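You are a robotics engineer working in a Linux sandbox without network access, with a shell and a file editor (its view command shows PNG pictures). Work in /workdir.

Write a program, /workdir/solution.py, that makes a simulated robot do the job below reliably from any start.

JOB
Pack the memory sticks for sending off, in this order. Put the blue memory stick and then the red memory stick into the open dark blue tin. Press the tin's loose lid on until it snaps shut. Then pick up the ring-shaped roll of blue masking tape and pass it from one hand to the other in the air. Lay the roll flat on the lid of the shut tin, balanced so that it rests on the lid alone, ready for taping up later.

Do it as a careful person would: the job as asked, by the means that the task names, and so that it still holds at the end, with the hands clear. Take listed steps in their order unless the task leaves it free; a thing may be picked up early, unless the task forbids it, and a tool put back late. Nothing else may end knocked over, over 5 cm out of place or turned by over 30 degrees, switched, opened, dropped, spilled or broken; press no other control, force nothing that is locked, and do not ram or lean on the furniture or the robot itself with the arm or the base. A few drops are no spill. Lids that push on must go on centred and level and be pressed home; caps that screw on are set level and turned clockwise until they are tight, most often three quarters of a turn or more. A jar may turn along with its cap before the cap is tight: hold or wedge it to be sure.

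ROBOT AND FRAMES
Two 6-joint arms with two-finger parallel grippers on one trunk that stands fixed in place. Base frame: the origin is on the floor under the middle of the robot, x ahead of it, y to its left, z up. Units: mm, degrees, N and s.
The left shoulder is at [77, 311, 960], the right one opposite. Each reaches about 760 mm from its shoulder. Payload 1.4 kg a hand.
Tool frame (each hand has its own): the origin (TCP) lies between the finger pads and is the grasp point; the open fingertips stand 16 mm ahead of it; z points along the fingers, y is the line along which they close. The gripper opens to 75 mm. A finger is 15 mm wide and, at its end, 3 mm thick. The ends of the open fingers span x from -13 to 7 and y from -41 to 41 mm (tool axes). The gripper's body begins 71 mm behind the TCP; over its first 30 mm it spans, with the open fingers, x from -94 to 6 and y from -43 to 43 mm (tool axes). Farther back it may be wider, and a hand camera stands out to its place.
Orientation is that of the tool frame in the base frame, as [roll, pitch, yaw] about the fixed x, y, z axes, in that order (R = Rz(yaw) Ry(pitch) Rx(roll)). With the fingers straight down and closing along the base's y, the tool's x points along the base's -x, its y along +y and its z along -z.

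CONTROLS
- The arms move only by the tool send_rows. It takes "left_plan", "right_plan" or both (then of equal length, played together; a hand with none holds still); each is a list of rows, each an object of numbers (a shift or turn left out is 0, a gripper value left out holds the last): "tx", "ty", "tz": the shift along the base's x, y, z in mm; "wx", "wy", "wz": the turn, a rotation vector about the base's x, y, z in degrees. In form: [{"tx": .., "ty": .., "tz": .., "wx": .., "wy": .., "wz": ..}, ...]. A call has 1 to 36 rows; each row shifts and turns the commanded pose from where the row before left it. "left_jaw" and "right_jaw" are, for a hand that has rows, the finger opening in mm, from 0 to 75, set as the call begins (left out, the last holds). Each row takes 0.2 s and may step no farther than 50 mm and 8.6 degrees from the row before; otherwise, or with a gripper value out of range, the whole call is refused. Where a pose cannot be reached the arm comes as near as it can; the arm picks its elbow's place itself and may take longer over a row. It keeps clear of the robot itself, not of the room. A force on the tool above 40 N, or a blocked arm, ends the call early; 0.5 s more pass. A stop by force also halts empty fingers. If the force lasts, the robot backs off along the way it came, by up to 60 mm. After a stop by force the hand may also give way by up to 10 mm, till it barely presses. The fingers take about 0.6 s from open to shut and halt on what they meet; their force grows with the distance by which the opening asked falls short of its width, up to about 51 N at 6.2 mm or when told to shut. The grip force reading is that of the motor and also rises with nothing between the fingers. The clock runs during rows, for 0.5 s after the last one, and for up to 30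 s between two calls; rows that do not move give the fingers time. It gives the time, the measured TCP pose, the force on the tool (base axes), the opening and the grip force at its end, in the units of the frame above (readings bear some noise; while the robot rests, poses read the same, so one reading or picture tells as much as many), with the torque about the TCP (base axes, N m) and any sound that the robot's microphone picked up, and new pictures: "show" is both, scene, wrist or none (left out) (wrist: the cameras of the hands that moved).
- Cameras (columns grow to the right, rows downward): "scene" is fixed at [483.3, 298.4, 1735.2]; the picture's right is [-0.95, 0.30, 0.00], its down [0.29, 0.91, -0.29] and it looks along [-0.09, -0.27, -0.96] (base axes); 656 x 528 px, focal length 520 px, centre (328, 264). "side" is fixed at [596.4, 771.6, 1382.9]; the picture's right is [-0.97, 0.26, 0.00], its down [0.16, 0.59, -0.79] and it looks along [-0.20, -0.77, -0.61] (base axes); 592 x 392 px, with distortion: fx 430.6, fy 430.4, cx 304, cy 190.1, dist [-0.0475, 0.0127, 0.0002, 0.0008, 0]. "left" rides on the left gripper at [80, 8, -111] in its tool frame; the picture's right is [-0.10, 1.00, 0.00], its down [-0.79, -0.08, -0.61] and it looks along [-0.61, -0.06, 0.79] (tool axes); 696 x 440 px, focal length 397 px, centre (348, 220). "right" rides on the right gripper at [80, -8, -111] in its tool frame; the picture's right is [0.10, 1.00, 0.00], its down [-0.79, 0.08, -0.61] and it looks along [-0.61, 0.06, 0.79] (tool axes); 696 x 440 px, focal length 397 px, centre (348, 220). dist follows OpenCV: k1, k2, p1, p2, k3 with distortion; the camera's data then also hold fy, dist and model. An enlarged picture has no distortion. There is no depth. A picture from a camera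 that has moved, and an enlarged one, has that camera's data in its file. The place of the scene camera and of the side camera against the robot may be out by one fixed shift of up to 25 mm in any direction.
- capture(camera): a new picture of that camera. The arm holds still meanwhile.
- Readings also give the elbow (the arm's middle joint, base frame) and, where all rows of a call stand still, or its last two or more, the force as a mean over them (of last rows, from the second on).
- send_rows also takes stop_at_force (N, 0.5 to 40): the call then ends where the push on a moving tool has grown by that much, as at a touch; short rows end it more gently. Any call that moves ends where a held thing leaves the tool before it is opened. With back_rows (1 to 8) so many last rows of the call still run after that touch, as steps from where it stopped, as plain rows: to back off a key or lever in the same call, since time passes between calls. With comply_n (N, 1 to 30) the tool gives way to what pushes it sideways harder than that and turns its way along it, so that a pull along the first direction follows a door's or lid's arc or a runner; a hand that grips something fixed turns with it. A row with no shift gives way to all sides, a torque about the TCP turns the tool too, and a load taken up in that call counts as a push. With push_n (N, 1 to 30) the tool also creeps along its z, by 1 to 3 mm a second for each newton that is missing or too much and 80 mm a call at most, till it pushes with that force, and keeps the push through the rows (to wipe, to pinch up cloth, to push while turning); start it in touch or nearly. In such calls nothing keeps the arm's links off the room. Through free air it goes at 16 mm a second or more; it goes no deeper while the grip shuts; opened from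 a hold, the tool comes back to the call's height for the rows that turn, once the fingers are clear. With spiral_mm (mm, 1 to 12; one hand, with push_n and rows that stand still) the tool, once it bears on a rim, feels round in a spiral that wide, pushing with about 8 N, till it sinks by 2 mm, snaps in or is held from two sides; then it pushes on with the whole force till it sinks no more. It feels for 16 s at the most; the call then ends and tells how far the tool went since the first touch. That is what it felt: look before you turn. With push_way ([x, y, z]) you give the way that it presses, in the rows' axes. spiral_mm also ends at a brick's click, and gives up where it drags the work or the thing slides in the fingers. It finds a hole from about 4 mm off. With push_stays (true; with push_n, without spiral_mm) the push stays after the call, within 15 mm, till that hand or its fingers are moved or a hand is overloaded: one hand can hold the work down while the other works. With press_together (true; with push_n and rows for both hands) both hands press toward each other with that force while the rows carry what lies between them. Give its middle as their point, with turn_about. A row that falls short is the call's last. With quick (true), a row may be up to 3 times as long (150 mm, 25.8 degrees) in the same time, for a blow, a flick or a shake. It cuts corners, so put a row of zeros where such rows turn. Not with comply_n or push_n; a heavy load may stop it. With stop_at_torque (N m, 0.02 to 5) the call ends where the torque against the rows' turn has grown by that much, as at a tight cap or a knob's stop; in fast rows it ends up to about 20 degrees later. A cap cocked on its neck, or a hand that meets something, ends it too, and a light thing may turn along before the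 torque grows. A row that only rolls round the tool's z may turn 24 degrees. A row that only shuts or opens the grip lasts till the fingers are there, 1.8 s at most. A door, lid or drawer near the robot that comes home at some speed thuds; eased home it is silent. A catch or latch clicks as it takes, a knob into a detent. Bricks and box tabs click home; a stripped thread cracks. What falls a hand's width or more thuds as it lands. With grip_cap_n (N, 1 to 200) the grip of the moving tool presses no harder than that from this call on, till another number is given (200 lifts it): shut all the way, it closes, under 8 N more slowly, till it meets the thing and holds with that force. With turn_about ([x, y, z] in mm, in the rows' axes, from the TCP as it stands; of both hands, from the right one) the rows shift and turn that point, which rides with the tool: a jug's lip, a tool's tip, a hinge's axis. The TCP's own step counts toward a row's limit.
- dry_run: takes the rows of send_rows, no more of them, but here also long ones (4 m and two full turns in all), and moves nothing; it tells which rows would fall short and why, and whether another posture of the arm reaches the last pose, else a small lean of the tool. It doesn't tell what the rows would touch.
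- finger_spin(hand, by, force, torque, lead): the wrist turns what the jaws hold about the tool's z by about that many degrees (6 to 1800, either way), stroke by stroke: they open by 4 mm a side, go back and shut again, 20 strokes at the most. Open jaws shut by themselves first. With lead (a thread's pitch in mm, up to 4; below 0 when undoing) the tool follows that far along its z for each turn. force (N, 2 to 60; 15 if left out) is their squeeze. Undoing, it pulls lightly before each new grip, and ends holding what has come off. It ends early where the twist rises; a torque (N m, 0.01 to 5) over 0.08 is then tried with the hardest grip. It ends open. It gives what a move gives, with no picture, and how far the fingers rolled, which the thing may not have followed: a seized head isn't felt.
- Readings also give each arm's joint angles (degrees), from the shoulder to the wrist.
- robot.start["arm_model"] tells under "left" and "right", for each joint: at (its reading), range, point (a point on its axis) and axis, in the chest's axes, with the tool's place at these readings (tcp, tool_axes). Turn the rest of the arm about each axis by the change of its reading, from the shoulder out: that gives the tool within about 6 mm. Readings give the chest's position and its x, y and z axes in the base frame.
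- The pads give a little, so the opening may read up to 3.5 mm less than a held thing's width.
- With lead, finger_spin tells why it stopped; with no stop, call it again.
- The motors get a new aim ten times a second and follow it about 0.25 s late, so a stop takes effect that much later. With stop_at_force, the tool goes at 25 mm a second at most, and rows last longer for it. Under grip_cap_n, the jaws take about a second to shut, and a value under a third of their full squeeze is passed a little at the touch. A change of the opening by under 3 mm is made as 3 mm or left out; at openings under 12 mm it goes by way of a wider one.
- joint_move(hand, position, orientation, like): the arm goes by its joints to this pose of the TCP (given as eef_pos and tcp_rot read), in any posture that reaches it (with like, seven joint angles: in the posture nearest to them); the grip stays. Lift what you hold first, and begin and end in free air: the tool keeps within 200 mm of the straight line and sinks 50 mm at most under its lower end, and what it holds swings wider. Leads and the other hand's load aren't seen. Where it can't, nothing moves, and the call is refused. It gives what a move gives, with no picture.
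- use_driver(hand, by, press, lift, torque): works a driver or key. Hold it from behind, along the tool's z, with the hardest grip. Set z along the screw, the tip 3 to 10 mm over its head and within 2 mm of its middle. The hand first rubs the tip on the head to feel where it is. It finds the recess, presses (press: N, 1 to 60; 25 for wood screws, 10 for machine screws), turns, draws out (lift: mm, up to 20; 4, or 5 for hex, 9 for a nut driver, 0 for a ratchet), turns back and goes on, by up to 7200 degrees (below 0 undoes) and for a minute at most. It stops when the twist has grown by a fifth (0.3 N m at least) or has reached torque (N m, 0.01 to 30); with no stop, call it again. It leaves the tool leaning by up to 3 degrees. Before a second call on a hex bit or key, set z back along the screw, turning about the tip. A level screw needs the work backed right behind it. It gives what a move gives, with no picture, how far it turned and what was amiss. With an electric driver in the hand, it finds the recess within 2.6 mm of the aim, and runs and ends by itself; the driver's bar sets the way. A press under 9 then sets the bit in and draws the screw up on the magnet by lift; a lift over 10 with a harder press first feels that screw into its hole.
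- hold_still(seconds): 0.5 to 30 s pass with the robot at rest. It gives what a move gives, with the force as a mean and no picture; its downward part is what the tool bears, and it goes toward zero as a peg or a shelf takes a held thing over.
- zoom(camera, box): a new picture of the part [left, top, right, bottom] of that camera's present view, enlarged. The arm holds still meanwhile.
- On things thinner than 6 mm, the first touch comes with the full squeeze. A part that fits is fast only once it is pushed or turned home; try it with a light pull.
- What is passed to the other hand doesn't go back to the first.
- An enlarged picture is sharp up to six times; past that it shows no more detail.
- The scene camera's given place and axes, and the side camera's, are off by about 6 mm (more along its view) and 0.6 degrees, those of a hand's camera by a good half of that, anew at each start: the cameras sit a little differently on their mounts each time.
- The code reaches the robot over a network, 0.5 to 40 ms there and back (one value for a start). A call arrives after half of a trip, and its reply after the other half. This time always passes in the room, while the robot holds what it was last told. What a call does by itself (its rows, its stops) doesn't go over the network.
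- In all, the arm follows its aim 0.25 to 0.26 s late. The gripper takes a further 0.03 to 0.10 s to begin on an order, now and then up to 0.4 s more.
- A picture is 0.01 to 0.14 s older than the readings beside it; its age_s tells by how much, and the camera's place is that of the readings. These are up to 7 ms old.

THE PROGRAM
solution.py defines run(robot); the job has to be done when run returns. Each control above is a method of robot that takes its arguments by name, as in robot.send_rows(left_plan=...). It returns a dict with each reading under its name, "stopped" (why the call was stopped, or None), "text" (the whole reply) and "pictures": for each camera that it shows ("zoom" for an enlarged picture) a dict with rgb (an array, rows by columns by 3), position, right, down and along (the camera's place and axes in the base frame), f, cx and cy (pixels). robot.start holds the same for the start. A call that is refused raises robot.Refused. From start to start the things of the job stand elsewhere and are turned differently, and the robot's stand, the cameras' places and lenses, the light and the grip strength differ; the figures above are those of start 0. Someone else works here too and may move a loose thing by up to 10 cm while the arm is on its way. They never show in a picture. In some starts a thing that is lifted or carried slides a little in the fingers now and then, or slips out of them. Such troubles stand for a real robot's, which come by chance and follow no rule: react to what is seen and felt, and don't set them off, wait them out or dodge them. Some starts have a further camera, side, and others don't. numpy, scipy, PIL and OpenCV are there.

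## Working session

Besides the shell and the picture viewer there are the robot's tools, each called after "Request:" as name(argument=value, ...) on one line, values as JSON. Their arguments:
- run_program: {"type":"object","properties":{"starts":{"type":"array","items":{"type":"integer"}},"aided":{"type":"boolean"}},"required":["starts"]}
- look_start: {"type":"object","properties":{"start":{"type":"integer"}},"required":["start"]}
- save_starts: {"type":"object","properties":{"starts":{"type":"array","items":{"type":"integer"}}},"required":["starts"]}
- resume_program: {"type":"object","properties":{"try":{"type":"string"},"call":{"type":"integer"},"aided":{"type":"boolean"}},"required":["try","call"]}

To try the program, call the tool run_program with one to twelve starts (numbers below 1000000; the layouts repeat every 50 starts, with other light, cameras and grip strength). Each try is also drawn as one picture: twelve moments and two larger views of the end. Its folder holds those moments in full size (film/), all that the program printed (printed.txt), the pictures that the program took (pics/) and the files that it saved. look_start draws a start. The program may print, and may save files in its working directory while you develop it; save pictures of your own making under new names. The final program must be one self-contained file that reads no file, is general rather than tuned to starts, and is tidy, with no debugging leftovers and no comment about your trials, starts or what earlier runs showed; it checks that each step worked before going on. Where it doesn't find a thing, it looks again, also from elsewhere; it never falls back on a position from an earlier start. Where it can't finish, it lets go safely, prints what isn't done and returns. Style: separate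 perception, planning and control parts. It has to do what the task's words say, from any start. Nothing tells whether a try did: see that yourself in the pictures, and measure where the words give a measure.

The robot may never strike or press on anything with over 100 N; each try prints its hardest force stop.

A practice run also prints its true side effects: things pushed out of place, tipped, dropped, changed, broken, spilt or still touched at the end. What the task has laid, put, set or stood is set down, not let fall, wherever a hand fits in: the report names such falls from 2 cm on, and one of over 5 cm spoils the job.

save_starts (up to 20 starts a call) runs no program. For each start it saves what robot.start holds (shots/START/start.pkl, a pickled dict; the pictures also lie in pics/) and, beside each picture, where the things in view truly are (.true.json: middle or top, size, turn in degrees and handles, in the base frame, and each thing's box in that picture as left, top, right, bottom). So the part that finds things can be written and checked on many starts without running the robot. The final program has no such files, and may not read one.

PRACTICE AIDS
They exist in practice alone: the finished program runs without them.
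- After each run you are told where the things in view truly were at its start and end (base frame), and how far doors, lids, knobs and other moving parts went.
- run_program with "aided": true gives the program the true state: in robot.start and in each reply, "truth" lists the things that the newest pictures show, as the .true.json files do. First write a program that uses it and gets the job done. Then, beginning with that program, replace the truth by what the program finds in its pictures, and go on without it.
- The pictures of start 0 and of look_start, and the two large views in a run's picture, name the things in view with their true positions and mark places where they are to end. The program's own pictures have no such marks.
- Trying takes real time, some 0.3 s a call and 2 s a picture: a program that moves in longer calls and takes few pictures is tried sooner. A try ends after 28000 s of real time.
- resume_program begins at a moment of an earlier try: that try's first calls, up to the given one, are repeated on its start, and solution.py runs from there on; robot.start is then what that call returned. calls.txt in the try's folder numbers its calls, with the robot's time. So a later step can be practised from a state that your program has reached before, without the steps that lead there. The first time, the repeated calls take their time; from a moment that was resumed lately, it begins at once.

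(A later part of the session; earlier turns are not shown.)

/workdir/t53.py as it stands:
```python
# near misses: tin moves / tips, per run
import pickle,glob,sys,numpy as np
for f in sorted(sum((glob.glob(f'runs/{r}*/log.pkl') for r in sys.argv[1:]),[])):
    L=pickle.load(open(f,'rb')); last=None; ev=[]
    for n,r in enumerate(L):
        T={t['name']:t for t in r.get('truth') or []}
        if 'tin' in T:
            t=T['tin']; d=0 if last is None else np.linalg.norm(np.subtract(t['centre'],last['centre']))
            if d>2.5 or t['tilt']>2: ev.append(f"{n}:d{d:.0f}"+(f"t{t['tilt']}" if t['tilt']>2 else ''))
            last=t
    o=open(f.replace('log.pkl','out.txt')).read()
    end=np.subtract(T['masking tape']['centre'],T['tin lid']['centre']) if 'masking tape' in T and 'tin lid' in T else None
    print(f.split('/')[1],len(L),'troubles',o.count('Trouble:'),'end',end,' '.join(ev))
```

Request:
run_program(starts=[81201,81307,81409,81512,81617,81726,81828,81930,82033,82135,82236,82338], aided=true)

```text
start 81201: the program ran to its end; ended at 246 s after 139 calls; force stops 0; side effects: none; picture: runs/042_start81201/film.png
truly, at the start (base frame, mm): memory stick middle [550.0, 98.0, 754.0], turned 0.0 degrees; tin middle [584.0, -80.0, 758.0], turned -105.0 degrees; memory stick middle [560.0, -262.0, 754.0], turned 0.0 degrees; masking tape middle [455.0, 167.0, 762.0], turned -76.0 degrees; tin lid middle [560.0, -180.0, 751.0], turned 0.0 degrees
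truly, at the end (base frame, mm): memory stick middle [556.0, -77.0, 758.0], turned -15.0 degrees; tin middle [566.0, -79.0, 758.0], turned -105.0 degrees; memory stick middle [578.0, -82.0, 758.0], turned -14.0 degrees; masking tape middle [566.0, -79.0, 783.0], turned -65.0 degrees; tin lid middle [566.0, -79.0, 769.0], turned 75.0 degrees
truly, parts that move: top pedestal drawer slides from 0 (shut) to 455 (open) mm: 0 at the start, 0 to 0 on the way, 0 at the end; recorder level wheel turns from 0 (shut) to 270 (open) degrees: 135 at the start, 135 to 135 on the way, 135 at the end; field recorder stop key slides from 0 (shut) to 2 (open) mm: -0 at the start, -0 to -0 on the way, -0 at the end; field recorder record key slides from 0 (shut) to 2 (open) mm: -0 at the start, -0 to -0 on the way, -0 at the end; test key slides from 0 (shut) to 2 (open) mm: -0 at the start, -0 to -0 on the way, -0 at the end; tester switch turns from -12 (shut) to 12 (open) degrees: -12 at the start, -12 to -12 on the way, -12 at the end; middle pedestal drawer slides from 0 (shut) to 455 (open) mm: 0 at the start, 0 to 0 on the way, 0 at the end; recorder power switch slides from 0 (shut) to 8 (open) mm: 0 at the start, 0 to 0 on the way, 0 at the end
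END calls 139 clock 245.8 real 304

start 81307: the program ran to its end; ended at 210 s after 122 calls; force stops 0; side effects: none; picture: runs/042_start81307/film.png
truly, at the start (base frame, mm): memory stick middle [450.0, 98.0, 754.0], turned 0.0 degrees; tin middle [385.0, -93.0, 758.0], turned -99.0 degrees; memory stick middle [460.0, -262.0, 754.0], turned 0.0 degrees; masking tape middle [507.0, 247.0, 762.0], turned -43.0 degrees; tin lid middle [460.0, -180.0, 751.0], turned 0.0 degrees; memory card middle [620.0, 433.0, 772.0], turned -90.0 degrees; memory card middle [620.0, 467.0, 772.0], turned -90.0 degrees; memory card middle [620.0, 399.0, 772.0], turned -90.0 degrees; memory card middle [620.0, 501.0, 772.0], turned -90.0 degrees; card rack middle [620.0, 450.0, 759.0], turned -90.0 degrees; patch lead plug middle [635.0, 0.0, 756.0], turned -112.0 degrees; recorder power switch middle [652.0, 322.0, 792.0], slid to 0.0 (shut 0.0, open 8.0); field recorder record key middle [650.0, 278.0, 790.0], slid to -0.0 (shut 0.0, open 2.0)
truly, at the end (base frame, mm): memory stick middle [371.0, -94.0, 758.0], turned -10.0 degrees; tin middle [385.0, -96.0, 758.0], turned -100.0 degrees; memory stick middle [397.0, -97.0, 758.0], turned -10.0 degrees; masking tape middle [384.0, -97.0, 783.0], turned -3.0 degrees; tin lid middle [385.0, -96.0, 769.0], turned 81.0 degrees; memory card middle [620.0, 433.0, 772.0], turned -90.0 degrees; memory card middle [620.0, 399.0, 772.0], turned -90.0 degrees; card rack middle [620.0, 450.0, 759.0], turned -90.0 degrees
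truly, parts that move: recorder power switch slides from 0 (shut) to 8 (open) mm: 0 at the start, 0 to 0 on the way, 0 at the end; field recorder record key slides from 0 (shut) to 2 (open) mm: -0 at the start, -0 to -0 on the way, -0 at the end; top pedestal drawer slides from 0 (shut) to 455 (open) mm: 0 at the start, 0 to 0 on the way, 0 at the end; recorder level wheel turns from 0 (shut) to 270 (open) degrees: 135 at the start, 135 to 135 on the way, 135 at the end; field recorder stop key slides from 0 (shut) to 2 (open) mm: -0 at the start, -0 to -0 on the way, -0 at the end; test key slides from 0 (shut) to 2 (open) mm: -0 at the start, -0 to -0 on the way, -0 at the end
END calls 122 clock 209.7 real 270

start 81409: the program ran to its end; ended at 238 s after 151 calls; force stops 0; side effects: none; picture: runs/042_start81409/film.png
truly, at the start (base frame, mm): memory stick middle [500.0, 48.0, 754.0], turned 0.0 degrees; tin middle [391.0, -154.0, 758.0], turned 47.0 degrees; memory stick middle [510.0, -312.0, 754.0], turned 0.0 degrees; masking tape middle [540.0, 186.0, 762.0], turned 102.0 degrees; tin lid middle [510.0, -230.0, 751.0], turned 0.0 degrees; memory card middle [670.0, 417.0, 772.0], turned -90.0 degrees; memory card middle [670.0, 451.0, 772.0], turned -90.0 degrees; memory card middle [670.0, 383.0, 772.0], turned -90.0 degrees; memory card middle [670.0, 349.0, 772.0], turned -90.0 degrees; card rack middle [670.0, 400.0, 759.0], turned -90.0 degrees
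truly, at the end (base frame, mm): memory stick middle [381.0, -147.0, 758.0], turned -42.0 degrees; tin middle [390.0, -156.0, 758.0], turned 47.0 degrees; memory stick middle [397.0, -164.0, 758.0], turned -43.0 degrees; masking tape middle [388.0, -157.0, 783.0], turned 124.0 degrees; tin lid middle [390.0, -156.0, 769.0], turned 47.0 degrees
truly, parts that move: top pedestal drawer slides from 0 (shut) to 455 (open) mm: 0 at the start, 0 to 0 on the way, 0 at the end; field recorder stop key slides from 0 (shut) to 2 (open) mm: -0 at the start, -0 to -0 on the way, -0 at the end; recorder level wheel turns from 0 (shut) to 270 (open) degrees: 135 at the start, 135 to 135 on the way, 135 at the end; field recorder record key slides from 0 (shut) to 2 (open) mm: -0 at the start, -0 to -0 on the way, -0 at the end; recorder power switch slides from 0 (shut) to 8 (open) mm: 0 at the start, 0 to 0 on the way, 0 at the end; middle pedestal drawer slides from 0 (shut) to 455 (open) mm: 0 at the start, 0 to 0 on the way, 0 at the end
END calls 151 clock 237.7 real 315

start 81512: the program ran to its end; ended at 247 s after 131 calls; force stops 0; side effects: none; picture: runs/042_start81512/film.png
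truly, at the start (base frame, mm): memory stick middle [450.0, 148.0, 754.0], turned 0.0 degrees; tin middle [483.0, 41.0, 758.0], turned -75.0 degrees; memory stick middle [460.0, -212.0, 754.0], turned 0.0 degrees; masking tape middle [526.0, 321.0, 762.0], turned -48.0 degrees; tin lid middle [460.0, -130.0, 751.0], turned 0.0 degrees; patch lead plug middle [635.0, 160.0, 756.0], turned 112.0 degrees; field recorder stop key middle [650.0, 296.0, 790.0], slid to -0.0 (shut 0.0, open 2.0); field recorder record key middle [650.0, 328.0, 790.0], slid to -0.0 (shut 0.0, open 2.0); patch lead plug middle [635.0, 50.0, 756.0], turned -112.0 degrees; recorder level wheel middle [670.0, 266.0, 771.0], turned to 135.0 degrees (shut 0.0, open 270.0); recorder power switch middle [652.0, 372.0, 792.0], slid to 0.0 (shut 0.0, open 8.0); patch lead middle [674.0, 107.0, 753.0]; memory card middle [620.0, 449.0, 772.0], turned -90.0 degrees; field recorder middle [718.0, 330.0, 769.0], turned -90.0 degrees; memory card middle [620.0, 483.0, 772.0], turned -90.0 degrees
truly, at the end (base frame, mm): memory stick middle [469.0, 33.0, 758.0], turned 16.0 degrees; tin middle [484.0, 37.0, 758.0], turned -72.0 degrees; memory stick middle [494.0, 38.0, 758.0], turned 16.0 degrees; masking tape middle [482.0, 34.0, 783.0], turned -11.0 degrees; tin lid middle [484.0, 37.0, 769.0], turned 105.0 degrees; memory card middle [620.0, 483.0, 772.0], turned -90.0 degrees; memory card middle [620.0, 449.0, 772.0], turned -90.0 degrees; memory card middle [620.0, 517.0, 772.0], turned -90.0 degrees; card rack middle [620.0, 500.0, 759.0], turned -90.0 degrees; memory card middle [620.0, 551.0, 772.0], turned -90.0 degrees
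truly, parts that move: field recorder stop key slides from 0 (shut) to 2 (open) mm: -0 at the start, -0 to -0 on the way, -0 at the end; field recorder record key slides from 0 (shut) to 2 (open) mm: -0 at the start, -0 to -0 on the way, -0 at the end; recorder level wheel turns from 0 (shut) to 270 (open) degrees: 135 at the start, 135 to 135 on the way, 135 at the end; recorder power switch slides from 0 (shut) to 8 (open) mm: 0 at the start, 0 to 0 on the way, 0 at the end; top pedestal drawer slides from 0 (shut) to 455 (open) mm: 0 at the start, 0 to 0 on the way, 0 at the end; test key slides from 0 (shut) to 2 (open) mm: -0 at the start, -0 to -0 on the way, -0 at the end; tester switch turns from -12 (shut) to 12 (open) degrees: -12 at the start, -12 to -12 on the way, -12 at the end
END calls 131 clock 247.0 real 311

start 81617: the program ran to its end; ended at 243 s after 137 calls; force stops 0; side effects: none; picture: runs/042_start81617/film.png
truly, at the start (base frame, mm): memory stick middle [550.0, 98.0, 754.0], turned 0.0 degrees; tin middle [606.0, -75.0, 758.0], turned 70.0 degrees; memory stick middle [560.0, -262.0, 754.0], turned 0.0 degrees; masking tape middle [614.0, 335.0, 762.0], turned -158.0 degrees; tin lid middle [560.0, -180.0, 751.0], turned 0.0 degrees
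truly, at the end (base frame, mm): memory stick middle [529.0, -80.0, 758.0], turned -20.0 degrees; tin middle [542.0, -83.0, 758.0], turned 70.0 degrees; memory stick middle [553.0, -86.0, 758.0], turned -20.0 degrees; masking tape middle [544.0, -82.0, 783.0], turned 137.0 degrees; tin lid middle [542.0, -83.0, 769.0], turned 69.0 degrees
truly, parts that move: top pedestal drawer slides from 0 (shut) to 455 (open) mm: 0 at the start, 0 to 0 on the way, 0 at the end; recorder level wheel turns from 0 (shut) to 270 (open) degrees: 135 at the start, 135 to 135 on the way, 135 at the end; field recorder stop key slides from 0 (shut) to 2 (open) mm: -0 at the start, -0 to -0 on the way, -0 at the end; field recorder record key slides from 0 (shut) to 2 (open) mm: -0 at the start, -0 to -0 on the way, -0 at the end; test key slides from 0 (shut) to 2 (open) mm: -0 at the start, -0 to -0 on the way, -0 at the end; middle pedestal drawer slides from 0 (shut) to 455 (open) mm: 0 at the start, 0 to 0 on the way, 0 at the end; recorder power switch slides from 0 (shut) to 8 (open) mm: 0 at the start, 0 to 0 on the way, 0 at the end; copy station switch turns from -12 (shut) to 12 (open) degrees: -12 at the start, -12 to -12 on the way, -12 at the end
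END calls 137 clock 243.2 real 308

start 81726: the program ran to its end; ended at 300 s after 207 calls; force stops 0; side effects: none; picture: runs/042_start81726/film.png
truly, at the start (base frame, mm): memory stick middle [450.0, 48.0, 754.0], turned 0.0 degrees; tin middle [355.0, -107.0, 758.0], turned -70.0 degrees; memory stick middle [460.0, -312.0, 754.0], turned 0.0 degrees; masking tape middle [362.0, 176.0, 762.0], turned 8.0 degrees; tin lid middle [460.0, -230.0, 751.0], turned 0.0 degrees; memory card middle [620.0, 417.0, 772.0], turned -90.0 degrees; memory card middle [620.0, 383.0, 772.0], turned -90.0 degrees; memory card middle [620.0, 451.0, 772.0], turned -90.0 degrees; memory card middle [620.0, 349.0, 772.0], turned -90.0 degrees; card rack middle [620.0, 400.0, 759.0], turned -90.0 degrees; solid state drive middle [594.0, 630.0, 808.0], turned -90.0 degrees; recorder power switch middle [652.0, 272.0, 792.0], slid to 0.0 (shut 0.0, open 8.0); solid state drive middle [630.0, 630.0, 808.0], turned -90.0 degrees; field recorder record key middle [650.0, 228.0, 790.0], slid to -0.0 (shut 0.0, open 2.0); drive rack middle [630.0, 630.0, 764.0], turned 0.0 degrees
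truly, at the end (base frame, mm): memory stick middle [346.0, -108.0, 758.0], turned 20.0 degrees; tin middle [361.0, -102.0, 758.0], turned -71.0 degrees; memory stick middle [372.0, -99.0, 758.0], turned 19.0 degrees; masking tape middle [359.0, -103.0, 783.0], turned 148.0 degrees; tin lid middle [361.0, -102.0, 769.0], turned 109.0 degrees; solid state drive middle [594.0, 630.0, 808.0], turned -90.0 degrees; card rack middle [620.0, 400.0, 759.0], turned -90.0 degrees; solid state drive middle [630.0, 630.0, 808.0], turned -90.0 degrees
truly, parts that move: recorder power switch slides from 0 (shut) to 8 (open) mm: 0 at the start, 0 to 0 on the way, 0 at the end; field recorder record key slides from 0 (shut) to 2 (open) mm: -0 at the start, -0 to -0 on the way, -0 at the end; top pedestal drawer slides from 0 (shut) to 455 (open) mm: 0 at the start, 0 to 0 on the way, 0 at the end; recorder level wheel turns from 0 (shut) to 270 (open) degrees: 135 at the start, 135 to 135 on the way, 135 at the end; field recorder stop key slides from 0 (shut) to 2 (open) mm: -0 at the start, -0 to -0 on the way, -0 at the end; tester switch turns from -12 (shut) to 12 (open) degrees: -12 at the start, -12 to -12 on the way, -12 at the end; test key slides from 0 (shut) to 2 (open) mm: -0 at the start, -0 to -0 on the way, -0 at the end
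END calls 207 clock 300.4 real 391

start 81828: the program ran to its end; ended at 220 s after 125 calls; force stops 0; side effects: none; picture: runs/042_start81828/film.png
truly, at the start (base frame, mm): memory stick middle [500.0, 48.0, 754.0], turned 0.0 degrees; tin middle [504.0, -89.0, 758.0], turned 28.0 degrees; memory stick middle [510.0, -312.0, 754.0], turned 0.0 degrees; masking tape middle [429.0, 223.0, 762.0], turned 116.0 degrees; tin lid middle [510.0, -230.0, 751.0], turned 0.0 degrees; patch lead plug middle [685.0, -50.0, 756.0], turned -112.0 degrees
truly, at the end (base frame, mm): memory stick middle [506.0, -102.0, 758.0], turned -63.0 degrees; tin middle [501.0, -91.0, 758.0], turned 28.0 degrees; memory stick middle [496.0, -80.0, 758.0], turned -62.0 degrees; masking tape middle [500.0, -91.0, 783.0], turned 143.0 degrees; tin lid middle [501.0, -91.0, 769.0], turned 28.0 degrees
truly, parts that move: top pedestal drawer slides from 0 (shut) to 455 (open) mm: 0 at the start, 0 to 0 on the way, 0 at the end; recorder level wheel turns from 0 (shut) to 270 (open) degrees: 135 at the start, 135 to 135 on the way, 135 at the end; field recorder stop key slides from 0 (shut) to 2 (open) mm: -0 at the start, -0 to -0 on the way, -0 at the end; field recorder record key slides from 0 (shut) to 2 (open) mm: -0 at the start, -0 to -0 on the way, -0 at the end; recorder power switch slides from 0 (shut) to 8 (open) mm: 0 at the start, 0 to 0 on the way, 0 at the end; test key slides from 0 (shut) to 2 (open) mm: -0 at the start, -0 to -0 on the way, -0 at the end
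END calls 125 clock 220.1 real 272

start 81930: the program ran to its end; ended at 221 s after 125 calls; force stops 0; side effects: none; picture: runs/042_start81930/film.png
truly, at the start (base frame, mm): memory stick middle [550.0, 48.0, 754.0], turned 0.0 degrees; tin middle [449.0, -150.0, 758.0], turned 46.0 degrees; memory stick middle [560.0, -312.0, 754.0], turned 0.0 degrees; masking tape middle [488.0, 228.0, 762.0], turned 0.0 degrees; tin lid middle [560.0, -230.0, 751.0], turned 0.0 degrees
truly, at the end (base frame, mm): memory stick middle [458.0, -159.0, 758.0], turned -45.0 degrees; tin middle [449.0, -150.0, 758.0], turned 45.0 degrees; memory stick middle [439.0, -142.0, 758.0], turned -45.0 degrees; masking tape middle [447.0, -150.0, 783.0], turned -4.0 degrees; tin lid middle [449.0, -150.0, 769.0], turned 46.0 degrees
truly, parts that move: top pedestal drawer slides from 0 (shut) to 455 (open) mm: 0 at the start, 0 to 0 on the way, 0 at the end; field recorder stop key slides from 0 (shut) to 2 (open) mm: -0 at the start, -0 to -0 on the way, -0 at the end; recorder level wheel turns from 0 (shut) to 270 (open) degrees: 135 at the start, 135 to 135 on the way, 135 at the end; field recorder record key slides from 0 (shut) to 2 (open) mm: -0 at the start, -0 to -0 on the way, -0 at the end; recorder power switch slides from 0 (shut) to 8 (open) mm: 0 at the start, 0 to 0 on the way, 0 at the end; middle pedestal drawer slides from 0 (shut) to 455 (open) mm: 0 at the start, 0 to 0 on the way, 0 at the end
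END calls 125 clock 220.7 real 298

start 82033: the program ran to its end; ended at 252 s after 143 calls; force stops 0; side effects: none; picture: runs/042_start82033/film.png
truly, at the start (base frame, mm): memory stick middle [500.0, 98.0, 754.0], turned 0.0 degrees; tin middle [479.0, -31.0, 758.0], turned 84.0 degrees; memory stick middle [510.0, -262.0, 754.0], turned 0.0 degrees; masking tape middle [528.0, 250.0, 762.0], turned 26.0 degrees; tin lid middle [510.0, -180.0, 751.0], turned 0.0 degrees; patch lead plug middle [685.0, 0.0, 756.0], turned -112.0 degrees; memory card middle [670.0, 399.0, 772.0], turned -90.0 degrees; card rack middle [670.0, 450.0, 759.0], turned -90.0 degrees
truly, at the end (base frame, mm): memory stick middle [469.0, -29.0, 758.0], turned -6.0 degrees; tin middle [480.0, -29.0, 758.0], turned 84.0 degrees; memory stick middle [490.0, -32.0, 758.0], turned -5.0 degrees; masking tape middle [477.0, -33.0, 783.0], turned 52.0 degrees; tin lid middle [480.0, -29.0, 769.0], turned 85.0 degrees
truly, parts that move: top pedestal drawer slides from 0 (shut) to 455 (open) mm: 0 at the start, 0 to 0 on the way, 0 at the end; recorder level wheel turns from 0 (shut) to 270 (open) degrees: 135 at the start, 135 to 135 on the way, 135 at the end; field recorder stop key slides from 0 (shut) to 2 (open) mm: -0 at the start, -0 to -0 on the way, -0 at the end; field recorder record key slides from 0 (shut) to 2 (open) mm: -0 at the start, -0 to -0 on the way, -0 at the end; recorder power switch slides from 0 (shut) to 8 (open) mm: 0 at the start, 0 to 0 on the way, 0 at the end; tester switch turns from -12 (shut) to 12 (open) degrees: -12 at the start, -12 to -12 on the way, -12 at the end; test key slides from 0 (shut) to 2 (open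) mm: -0 at the start, -0 to -0 on the way, -0 at the end; copy station switch turns from -12 (shut) to 12 (open) degrees: -12 at the start, -12 to -12 on the way, -12 at the end
Trouble: the blue stick is not under the hand.
END calls 143 clock 251.9 real 319

start 82135: the program ran to its end; ended at 211 s after 122 calls; force stops 0; side effects: none; picture: runs/042_start82135/film.png
truly, at the start (base frame, mm): memory stick middle [450.0, 98.0, 754.0], turned 0.0 degrees; tin middle [369.0, -71.0, 758.0], turned -7.0 degrees; memory stick middle [460.0, -262.0, 754.0], turned 0.0 degrees; masking tape middle [358.0, 188.0, 762.0], turned 4.0 degrees; tin lid middle [460.0, -180.0, 751.0], turned 0.0 degrees; memory card middle [620.0, 433.0, 772.0], turned -90.0 degrees; memory card middle [620.0, 399.0, 772.0], turned -90.0 degrees; memory card middle [620.0, 467.0, 772.0], turned -90.0 degrees; memory card middle [620.0, 501.0, 772.0], turned -90.0 degrees; card rack middle [620.0, 450.0, 759.0], turned -90.0 degrees; patch lead plug middle [635.0, 0.0, 756.0], turned -112.0 degrees; recorder power switch middle [652.0, 322.0, 792.0], slid to 0.0 (shut 0.0, open 8.0)
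truly, at the end (base frame, mm): memory stick middle [370.0, -60.0, 758.0], turned -98.0 degrees; tin middle [369.0, -71.0, 758.0], turned -8.0 degrees; memory stick middle [366.0, -82.0, 758.0], turned 82.0 degrees; masking tape middle [369.0, -73.0, 783.0], turned 135.0 degrees; tin lid middle [369.0, -71.0, 769.0], turned -7.0 degrees
truly, parts that move: recorder power switch slides from 0 (shut) to 8 (open) mm: 0 at the start, 0 to 0 on the way, 0 at the end; top pedestal drawer slides from 0 (shut) to 455 (open) mm: 0 at the start, 0 to 0 on the way, 0 at the end; field recorder record key slides from 0 (shut) to 2 (open) mm: -0 at the start, -0 to -0 on the way, -0 at the end; recorder level wheel turns from 0 (shut) to 270 (open) degrees: 135 at the start, 135 to 135 on the way, 135 at the end; field recorder stop key slides from 0 (shut) to 2 (open) mm: -0 at the start, -0 to -0 on the way, -0 at the end; test key slides from 0 (shut) to 2 (open) mm: -0 at the start, -0 to -0 on the way, -0 at the end
END calls 122 clock 211.4 real 270

start 82236: the program ran to its end; ended at 240 s after 156 calls; force stops 0; side effects: none; picture: runs/042_start82236/film.png
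truly, at the start (base frame, mm): memory stick middle [500.0, 98.0, 754.0], turned 0.0 degrees; tin middle [521.0, -87.0, 758.0], turned -3.0 degrees; memory stick middle [510.0, -262.0, 754.0], turned 0.0 degrees; masking tape middle [518.0, 306.0, 762.0], turned 105.0 degrees; tin lid middle [510.0, -180.0, 751.0], turned 0.0 degrees; memory card middle [670.0, 433.0, 772.0], turned -90.0 degrees; memory card middle [670.0, 399.0, 772.0], turned -90.0 degrees; card rack middle [670.0, 450.0, 759.0], turned -90.0 degrees
truly, at the end (base frame, mm): memory stick middle [523.0, -75.0, 758.0], turned 88.0 degrees; tin middle [523.0, -86.0, 758.0], turned -2.0 degrees; memory stick middle [521.0, -94.0, 758.0], turned 91.0 degrees; masking tape middle [523.0, -88.0, 783.0], turned 129.0 degrees; tin lid middle [523.0, -86.0, 769.0], turned -3.0 degrees
truly, parts that move: top pedestal drawer slides from 0 (shut) to 455 (open) mm: 0 at the start, 0 to 0 on the way, 0 at the end; recorder level wheel turns from 0 (shut) to 270 (open) degrees: 135 at the start, 135 to 135 on the way, 135 at the end; field recorder stop key slides from 0 (shut) to 2 (open) mm: -0 at the start, -0 to -0 on the way, -0 at the end; field recorder record key slides from 0 (shut) to 2 (open) mm: -0 at the start, -0 to -0 on the way, -0 at the end; recorder power switch slides from 0 (shut) to 8 (open) mm: 0 at the start, 0 to 0 on the way, 0 at the end; test key slides from 0 (shut) to 2 (open) mm: -0 at the start, -0 to -0 on the way, -0 at the end; middle pedestal drawer slides from 0 (shut) to 455 (open) mm: 0 at the start, 0 to 0 on the way, 0 at the end
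END calls 156 clock 240.1 real 321

start 82338: the program ran to its end; ended at 451 s after 230 calls; force stops 0; side effects: none; picture: runs/042_start82338/film.png
truly, at the start (base frame, mm): memory stick middle [500.0, 98.0, 754.0], turned 0.0 degrees; tin middle [544.0, -61.0, 758.0], turned -62.0 degrees; memory stick middle [510.0, -262.0, 754.0], turned 0.0 degrees; masking tape middle [525.0, 205.0, 762.0], turned -98.0 degrees; tin lid middle [510.0, -180.0, 751.0], turned 0.0 degrees; memory card middle [670.0, 399.0, 772.0], turned -90.0 degrees; card rack middle [670.0, 450.0, 759.0], turned -90.0 degrees
truly, at the end (base frame, mm): memory stick middle [530.0, -63.0, 758.0], turned 50.0 degrees; tin middle [543.0, -54.0, 758.0], turned -41.0 degrees; memory stick middle [548.0, -46.0, 758.0], turned 47.0 degrees; masking tape middle [542.0, -52.0, 783.0], turned -69.0 degrees; tin lid middle [543.0, -54.0, 769.0], turned -41.0 degrees
truly, parts that move: top pedestal drawer slides from 0 (shut) to 455 (open) mm: 0 at the start, 0 to 0 on the way, 0 at the end; recorder level wheel turns from 0 (shut) to 270 (open) degrees: 135 at the start, 135 to 135 on the way, 135 at the end; field recorder stop key slides from 0 (shut) to 2 (open) mm: -0 at the start, -0 to -0 on the way, -0 at the end; field recorder record key slides from 0 (shut) to 2 (open) mm: -0 at the start, -0 to -0 on the way, -0 at the end; test key slides from 0 (shut) to 2 (open) mm: -0 at the start, -0 to -0 on the way, -0 at the end; recorder power switch slides from 0 (shut) to 8 (open) mm: 0 at the start, 0 to 0 on the way, 0 at the end; tester switch turns from -12 (shut) to 12 (open) degrees: -12 at the start, -12 to -12 on the way, -12 at the end; copy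 station switch turns from -12 (shut) to 12 (open) degrees: -12 at the start, -12 to -12 on the way, -12 at the end
END calls 230 clock 451.1 real 651
```

```bash
cd /workdir; python3 t53.py 042 | cut -c1-130; for r in 81726 82338; do echo == $r; grep -E "push .* (1|21) \[|down|PLAN|heard" runs/042_start$r/out.txt | sed -E 's/  +/ /g; s/\.0//g' | cut -c1-105 | sed -n '/lid ->/,$p' | head -34; done
```

```text
042_start81201 140 troubles 0 end [ 0.  0. 14.] 19:d38 21:d27 22:d27 24:d16 44:d3
042_start81307 123 troubles 0 end [-1. -1. 14.] 32:d3
042_start81409 152 troubles 0 end [-2. -1. 14.] 32:d3
042_start81512 132 troubles 0 end [-2. -3. 14.] 28:d4
042_start81617 138 troubles 0 end [ 2.  1. 14.] 21:d34 23:d9 24:d102t5 25:d40 27:d11
042_start81726 208 troubles 0 end [-2. -1. 14.] 31:d3 55:d3
042_start81828 126 troubles 0 end [-1.  0. 14.] 53:d4
042_start81930 126 troubles 0 end [-2.  0. 14.] 
042_start82033 144 troubles 1 end [-3. -4. 14.] 70:d3
042_start82135 123 troubles 0 end [ 0. -2. 14.] 
042_start82236 157 troubles 0 end [ 0. -2. 14.] 
042_start82338 231 troubles 0 end [-1.  2. 14.] 19:d37 21:d15 22:d26 24:d15 109:d4
== 81726
PLAN #58 t=101 right lid -> tin [ 0. 0. 18.] yaw 0 tilt 0 pitch 17 open 75 merit 28 
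 down 64 True [ 2.3 1.8 -0.4 -0. -0.6 -0.1] F [-5.9, -2.6, 7] 
 down 76 True [ 0.1 2. 1. 0.3 -0.5 -0.2] F [-3.3, -2.3, 2.1] [-3. -5. 11.]
 push 78 1 [ 352.6 -115.9 784.9] F [2.4, 1.1, 1.3] ([359, -105, 758], 750) ([356, -110, 768], 767)
 down 86 True [-0.1 1.3 -0.3 0.3 0.1 -0. ] F [-1.7, -1.8, 5.2] [-1. -3. 12.]
 push 91 21 [ 352.2 -115.9 781.9] F [-0.2, 0.1, 21.5] ([359, -105, 758], 750) ([358, -108, 768], 767)
 push 92 1 [ 353.6 -114. 783.9] F [-1.8, -1.2, 4.9] ([359, -105, 758], 750) ([358, -108, 768], 767)
 down 102 True [ 0.4 1.7 1.2 0.3 -0.2 0.2] F [-2.7, -3.2, 3.4] [-1. -3. 11.]
 push 107 21 [ 352.4 -115.6 781.3] F [0.1, -0.2, 23.4] ([359, -105, 758], 750) ([358, -108, 768], 767)
 push 108 1 [ 353.9 -113.9 783.7] F [0.2, 1.3, 3.2] ([359, -105, 758], 750) ([358, -108, 768], 767)
 down 118 True [ 2.2 2.8 0.8 0.4 -0.4 -0.2] F [-2.5, -1.9, 4.3] [-3. -1. 11.]
 push 120 1 [ 352.7 -112.4 783.8] F [-1, -0.6, 1.9] ([359, -105, 758], 750) ([356, -106, 769], 767)
 down 128 True [-0.5 0.7 -0.4 0. 0.1 0. ] F [-3.2, -2, 3.4] [ 1. 0. 12.]
 push 130 1 [ 356.4 -109.4 785.1] F [0.2, -0.1, 2.6] ([359, -103, 758], 750) ([359, -103, 770], 768)
 down 141 True [-1.6 -1.6 0.5 -0.1 0.3 -0. ] F [-1.1, -1.5, 1.3] [-1. 2. 11.]
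 push 143 1 [ 356.2 -106.5 783.8] F [-0.2, 0, 2] ([361, -102, 758], 750) ([360, -100, 769], 767)
 down 153 True [ 1.1 1.9 1. 0.4 -0.2 -0.1] F [-0.6, -2, 3.9] [-2. -5. 11.]
 push 155 1 [ 356.3 -114.2 783.5] F [-0.2, -1.1, 1.7] ([361, -102, 758], 750) ([359, -107, 769], 767)
 down 163 True [-0.2 0.1 0.8 0.1 -0.1 -0.1] F [-1.5, -0.8, 2.3] [ 0. -2. 10.]
 # 166 heard: snap
 push 167 1 [ 358.2 -109.5 784. ] F [-1.4, -0.5, 2.8] ([361, -103, 758], 750) ([361, -103, 769], 767)
PLAN #169 t=224 left roll -> None pitch 35 open 46 merit 33 5
 down 176 True [ 1.9 -0.7 4.5 -0.1 -0.2 0.1] F [1.7, -0.1, 0.9] 
 down 202 True [ 1.9 2. 1.8 0.4 -0.4 -0.1] F [-2.6, -2.5, 1] 
== 82338
PLAN #140 t=308 right lid -> tin [ 0. 0. 18.] yaw 180 tilt 0 pitch 24 open 75 merit 25 
PLAN #142 t=311 right lid -> tin [ 0. 0. 18.] yaw 180 tilt 0 pitch 24 open 75 merit 24 
 down 148 True [ 3.4 1.2 0.6 0.1 -0.4 -0.1] F [-5.9, -2.5, 3.7] 
 down 160 True [ 2.3 2.1 1.4 0.1 -0.3 0.1] F [-10, -8.4, 2.4] [-4. -3. 11.]
 push 162 1 [528.7 -61.5 785.8] F [6.5, 3.4, 3.3] ([546, -53, 758], 750) ([542, -56, 769], 767)
 down 170 True [-0.6 -0.2 -0.6 0. -0. -0.1] F [-5, -5, 1] [ 0. 0. 12.]
 push 172 1 [533. -58.4 787.3] F [-4, -2.3, 1.2] ([546, -53, 758], 750) ([545, -53, 770], 768)
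 down 180 True [-0. 0.3 -0.3 -0. 0.1 -0.1] F [-10.9, -8.7, 1.4] [ 0. 1. 12.]
 # 183 heard: snap
 push 184 1 [531.7 -60.2 785.7] F [-5.7, -3.7, 1.8] ([543, -54, 758], 750) ([543, -54, 769], 767)
PLAN #186 t=363 left roll -> None pitch 5 open 46 merit 33 35
 down 193 True [ 0.4 0.5 3.8 -0.2 -0.2 0. ] F [-0.4, 0.5, 1.1] 
 down 225 True [ 1.4 0.2 1.1 0.1 -0.3 0. ] F [-1.8, -0.9, 1.1] 
```

```bash
cd /workdir; ls; cat bf.sh; cat bd.sh; wc -l src/*
```

```text
bd.sh
bf.sh
bx.sh
camfits.pkl
camfits2.pkl
exp
final_v1.py
lg.py
lim.pkl
o.sh
pics
rp.py
runs
shots
solution.py
src
src_bak4
src_bak5
src_bak6
src_bak7
src_bak8
src_bak9
start0
sub.py
summ.py
t1.py
t10.py
t11.py
t12.py
t13.py
t14.py
t15.py
t16.py
t17.py
t18.py
t19.py
t2.py
t20.py
t21.py
t22.py
t23.py
t24.py
t25.py
t26.py
t27.py
t28.py
t29.py
t3.py
t30.py
t31.py
t32.py
t33.py
t34.py
t35.py
t36.py
t37.py
t38.py
t39.py
t4.py
t40.py
t41.py
t42.py
t43.py
t44.py
t45.py
t46.py
t47.py
t48.py
t49.py
t5.py
t50.py
t51.py
t52.py
t53.py
t6.py
t7.py
t8.py
t9.py
tau.py
tau2.py
tr.py
trail.py
#!/bin/bash
cd /workdir; cat src/p[0-7]*.py > solution.py; python3 -c "import solution"
#!/bin/bash
# dev build: job + logging (+ optional exp file);  bf.sh = final build
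cd /workdir; cat src/p[0-7]*.py exp/dev2.py ${1:+exp/$1.py} > solution.py; python3 -c "import solution"
  182 src/p0_head.py
  243 src/p1_shapes.py
  106 src/p2_find.py
  251 src/p3_world.py
  215 src/p4_eyes.py
  355 src/p5_plan.py
  111 src/p6_arm.py
  400 src/p7_job.py
 1863 total
```

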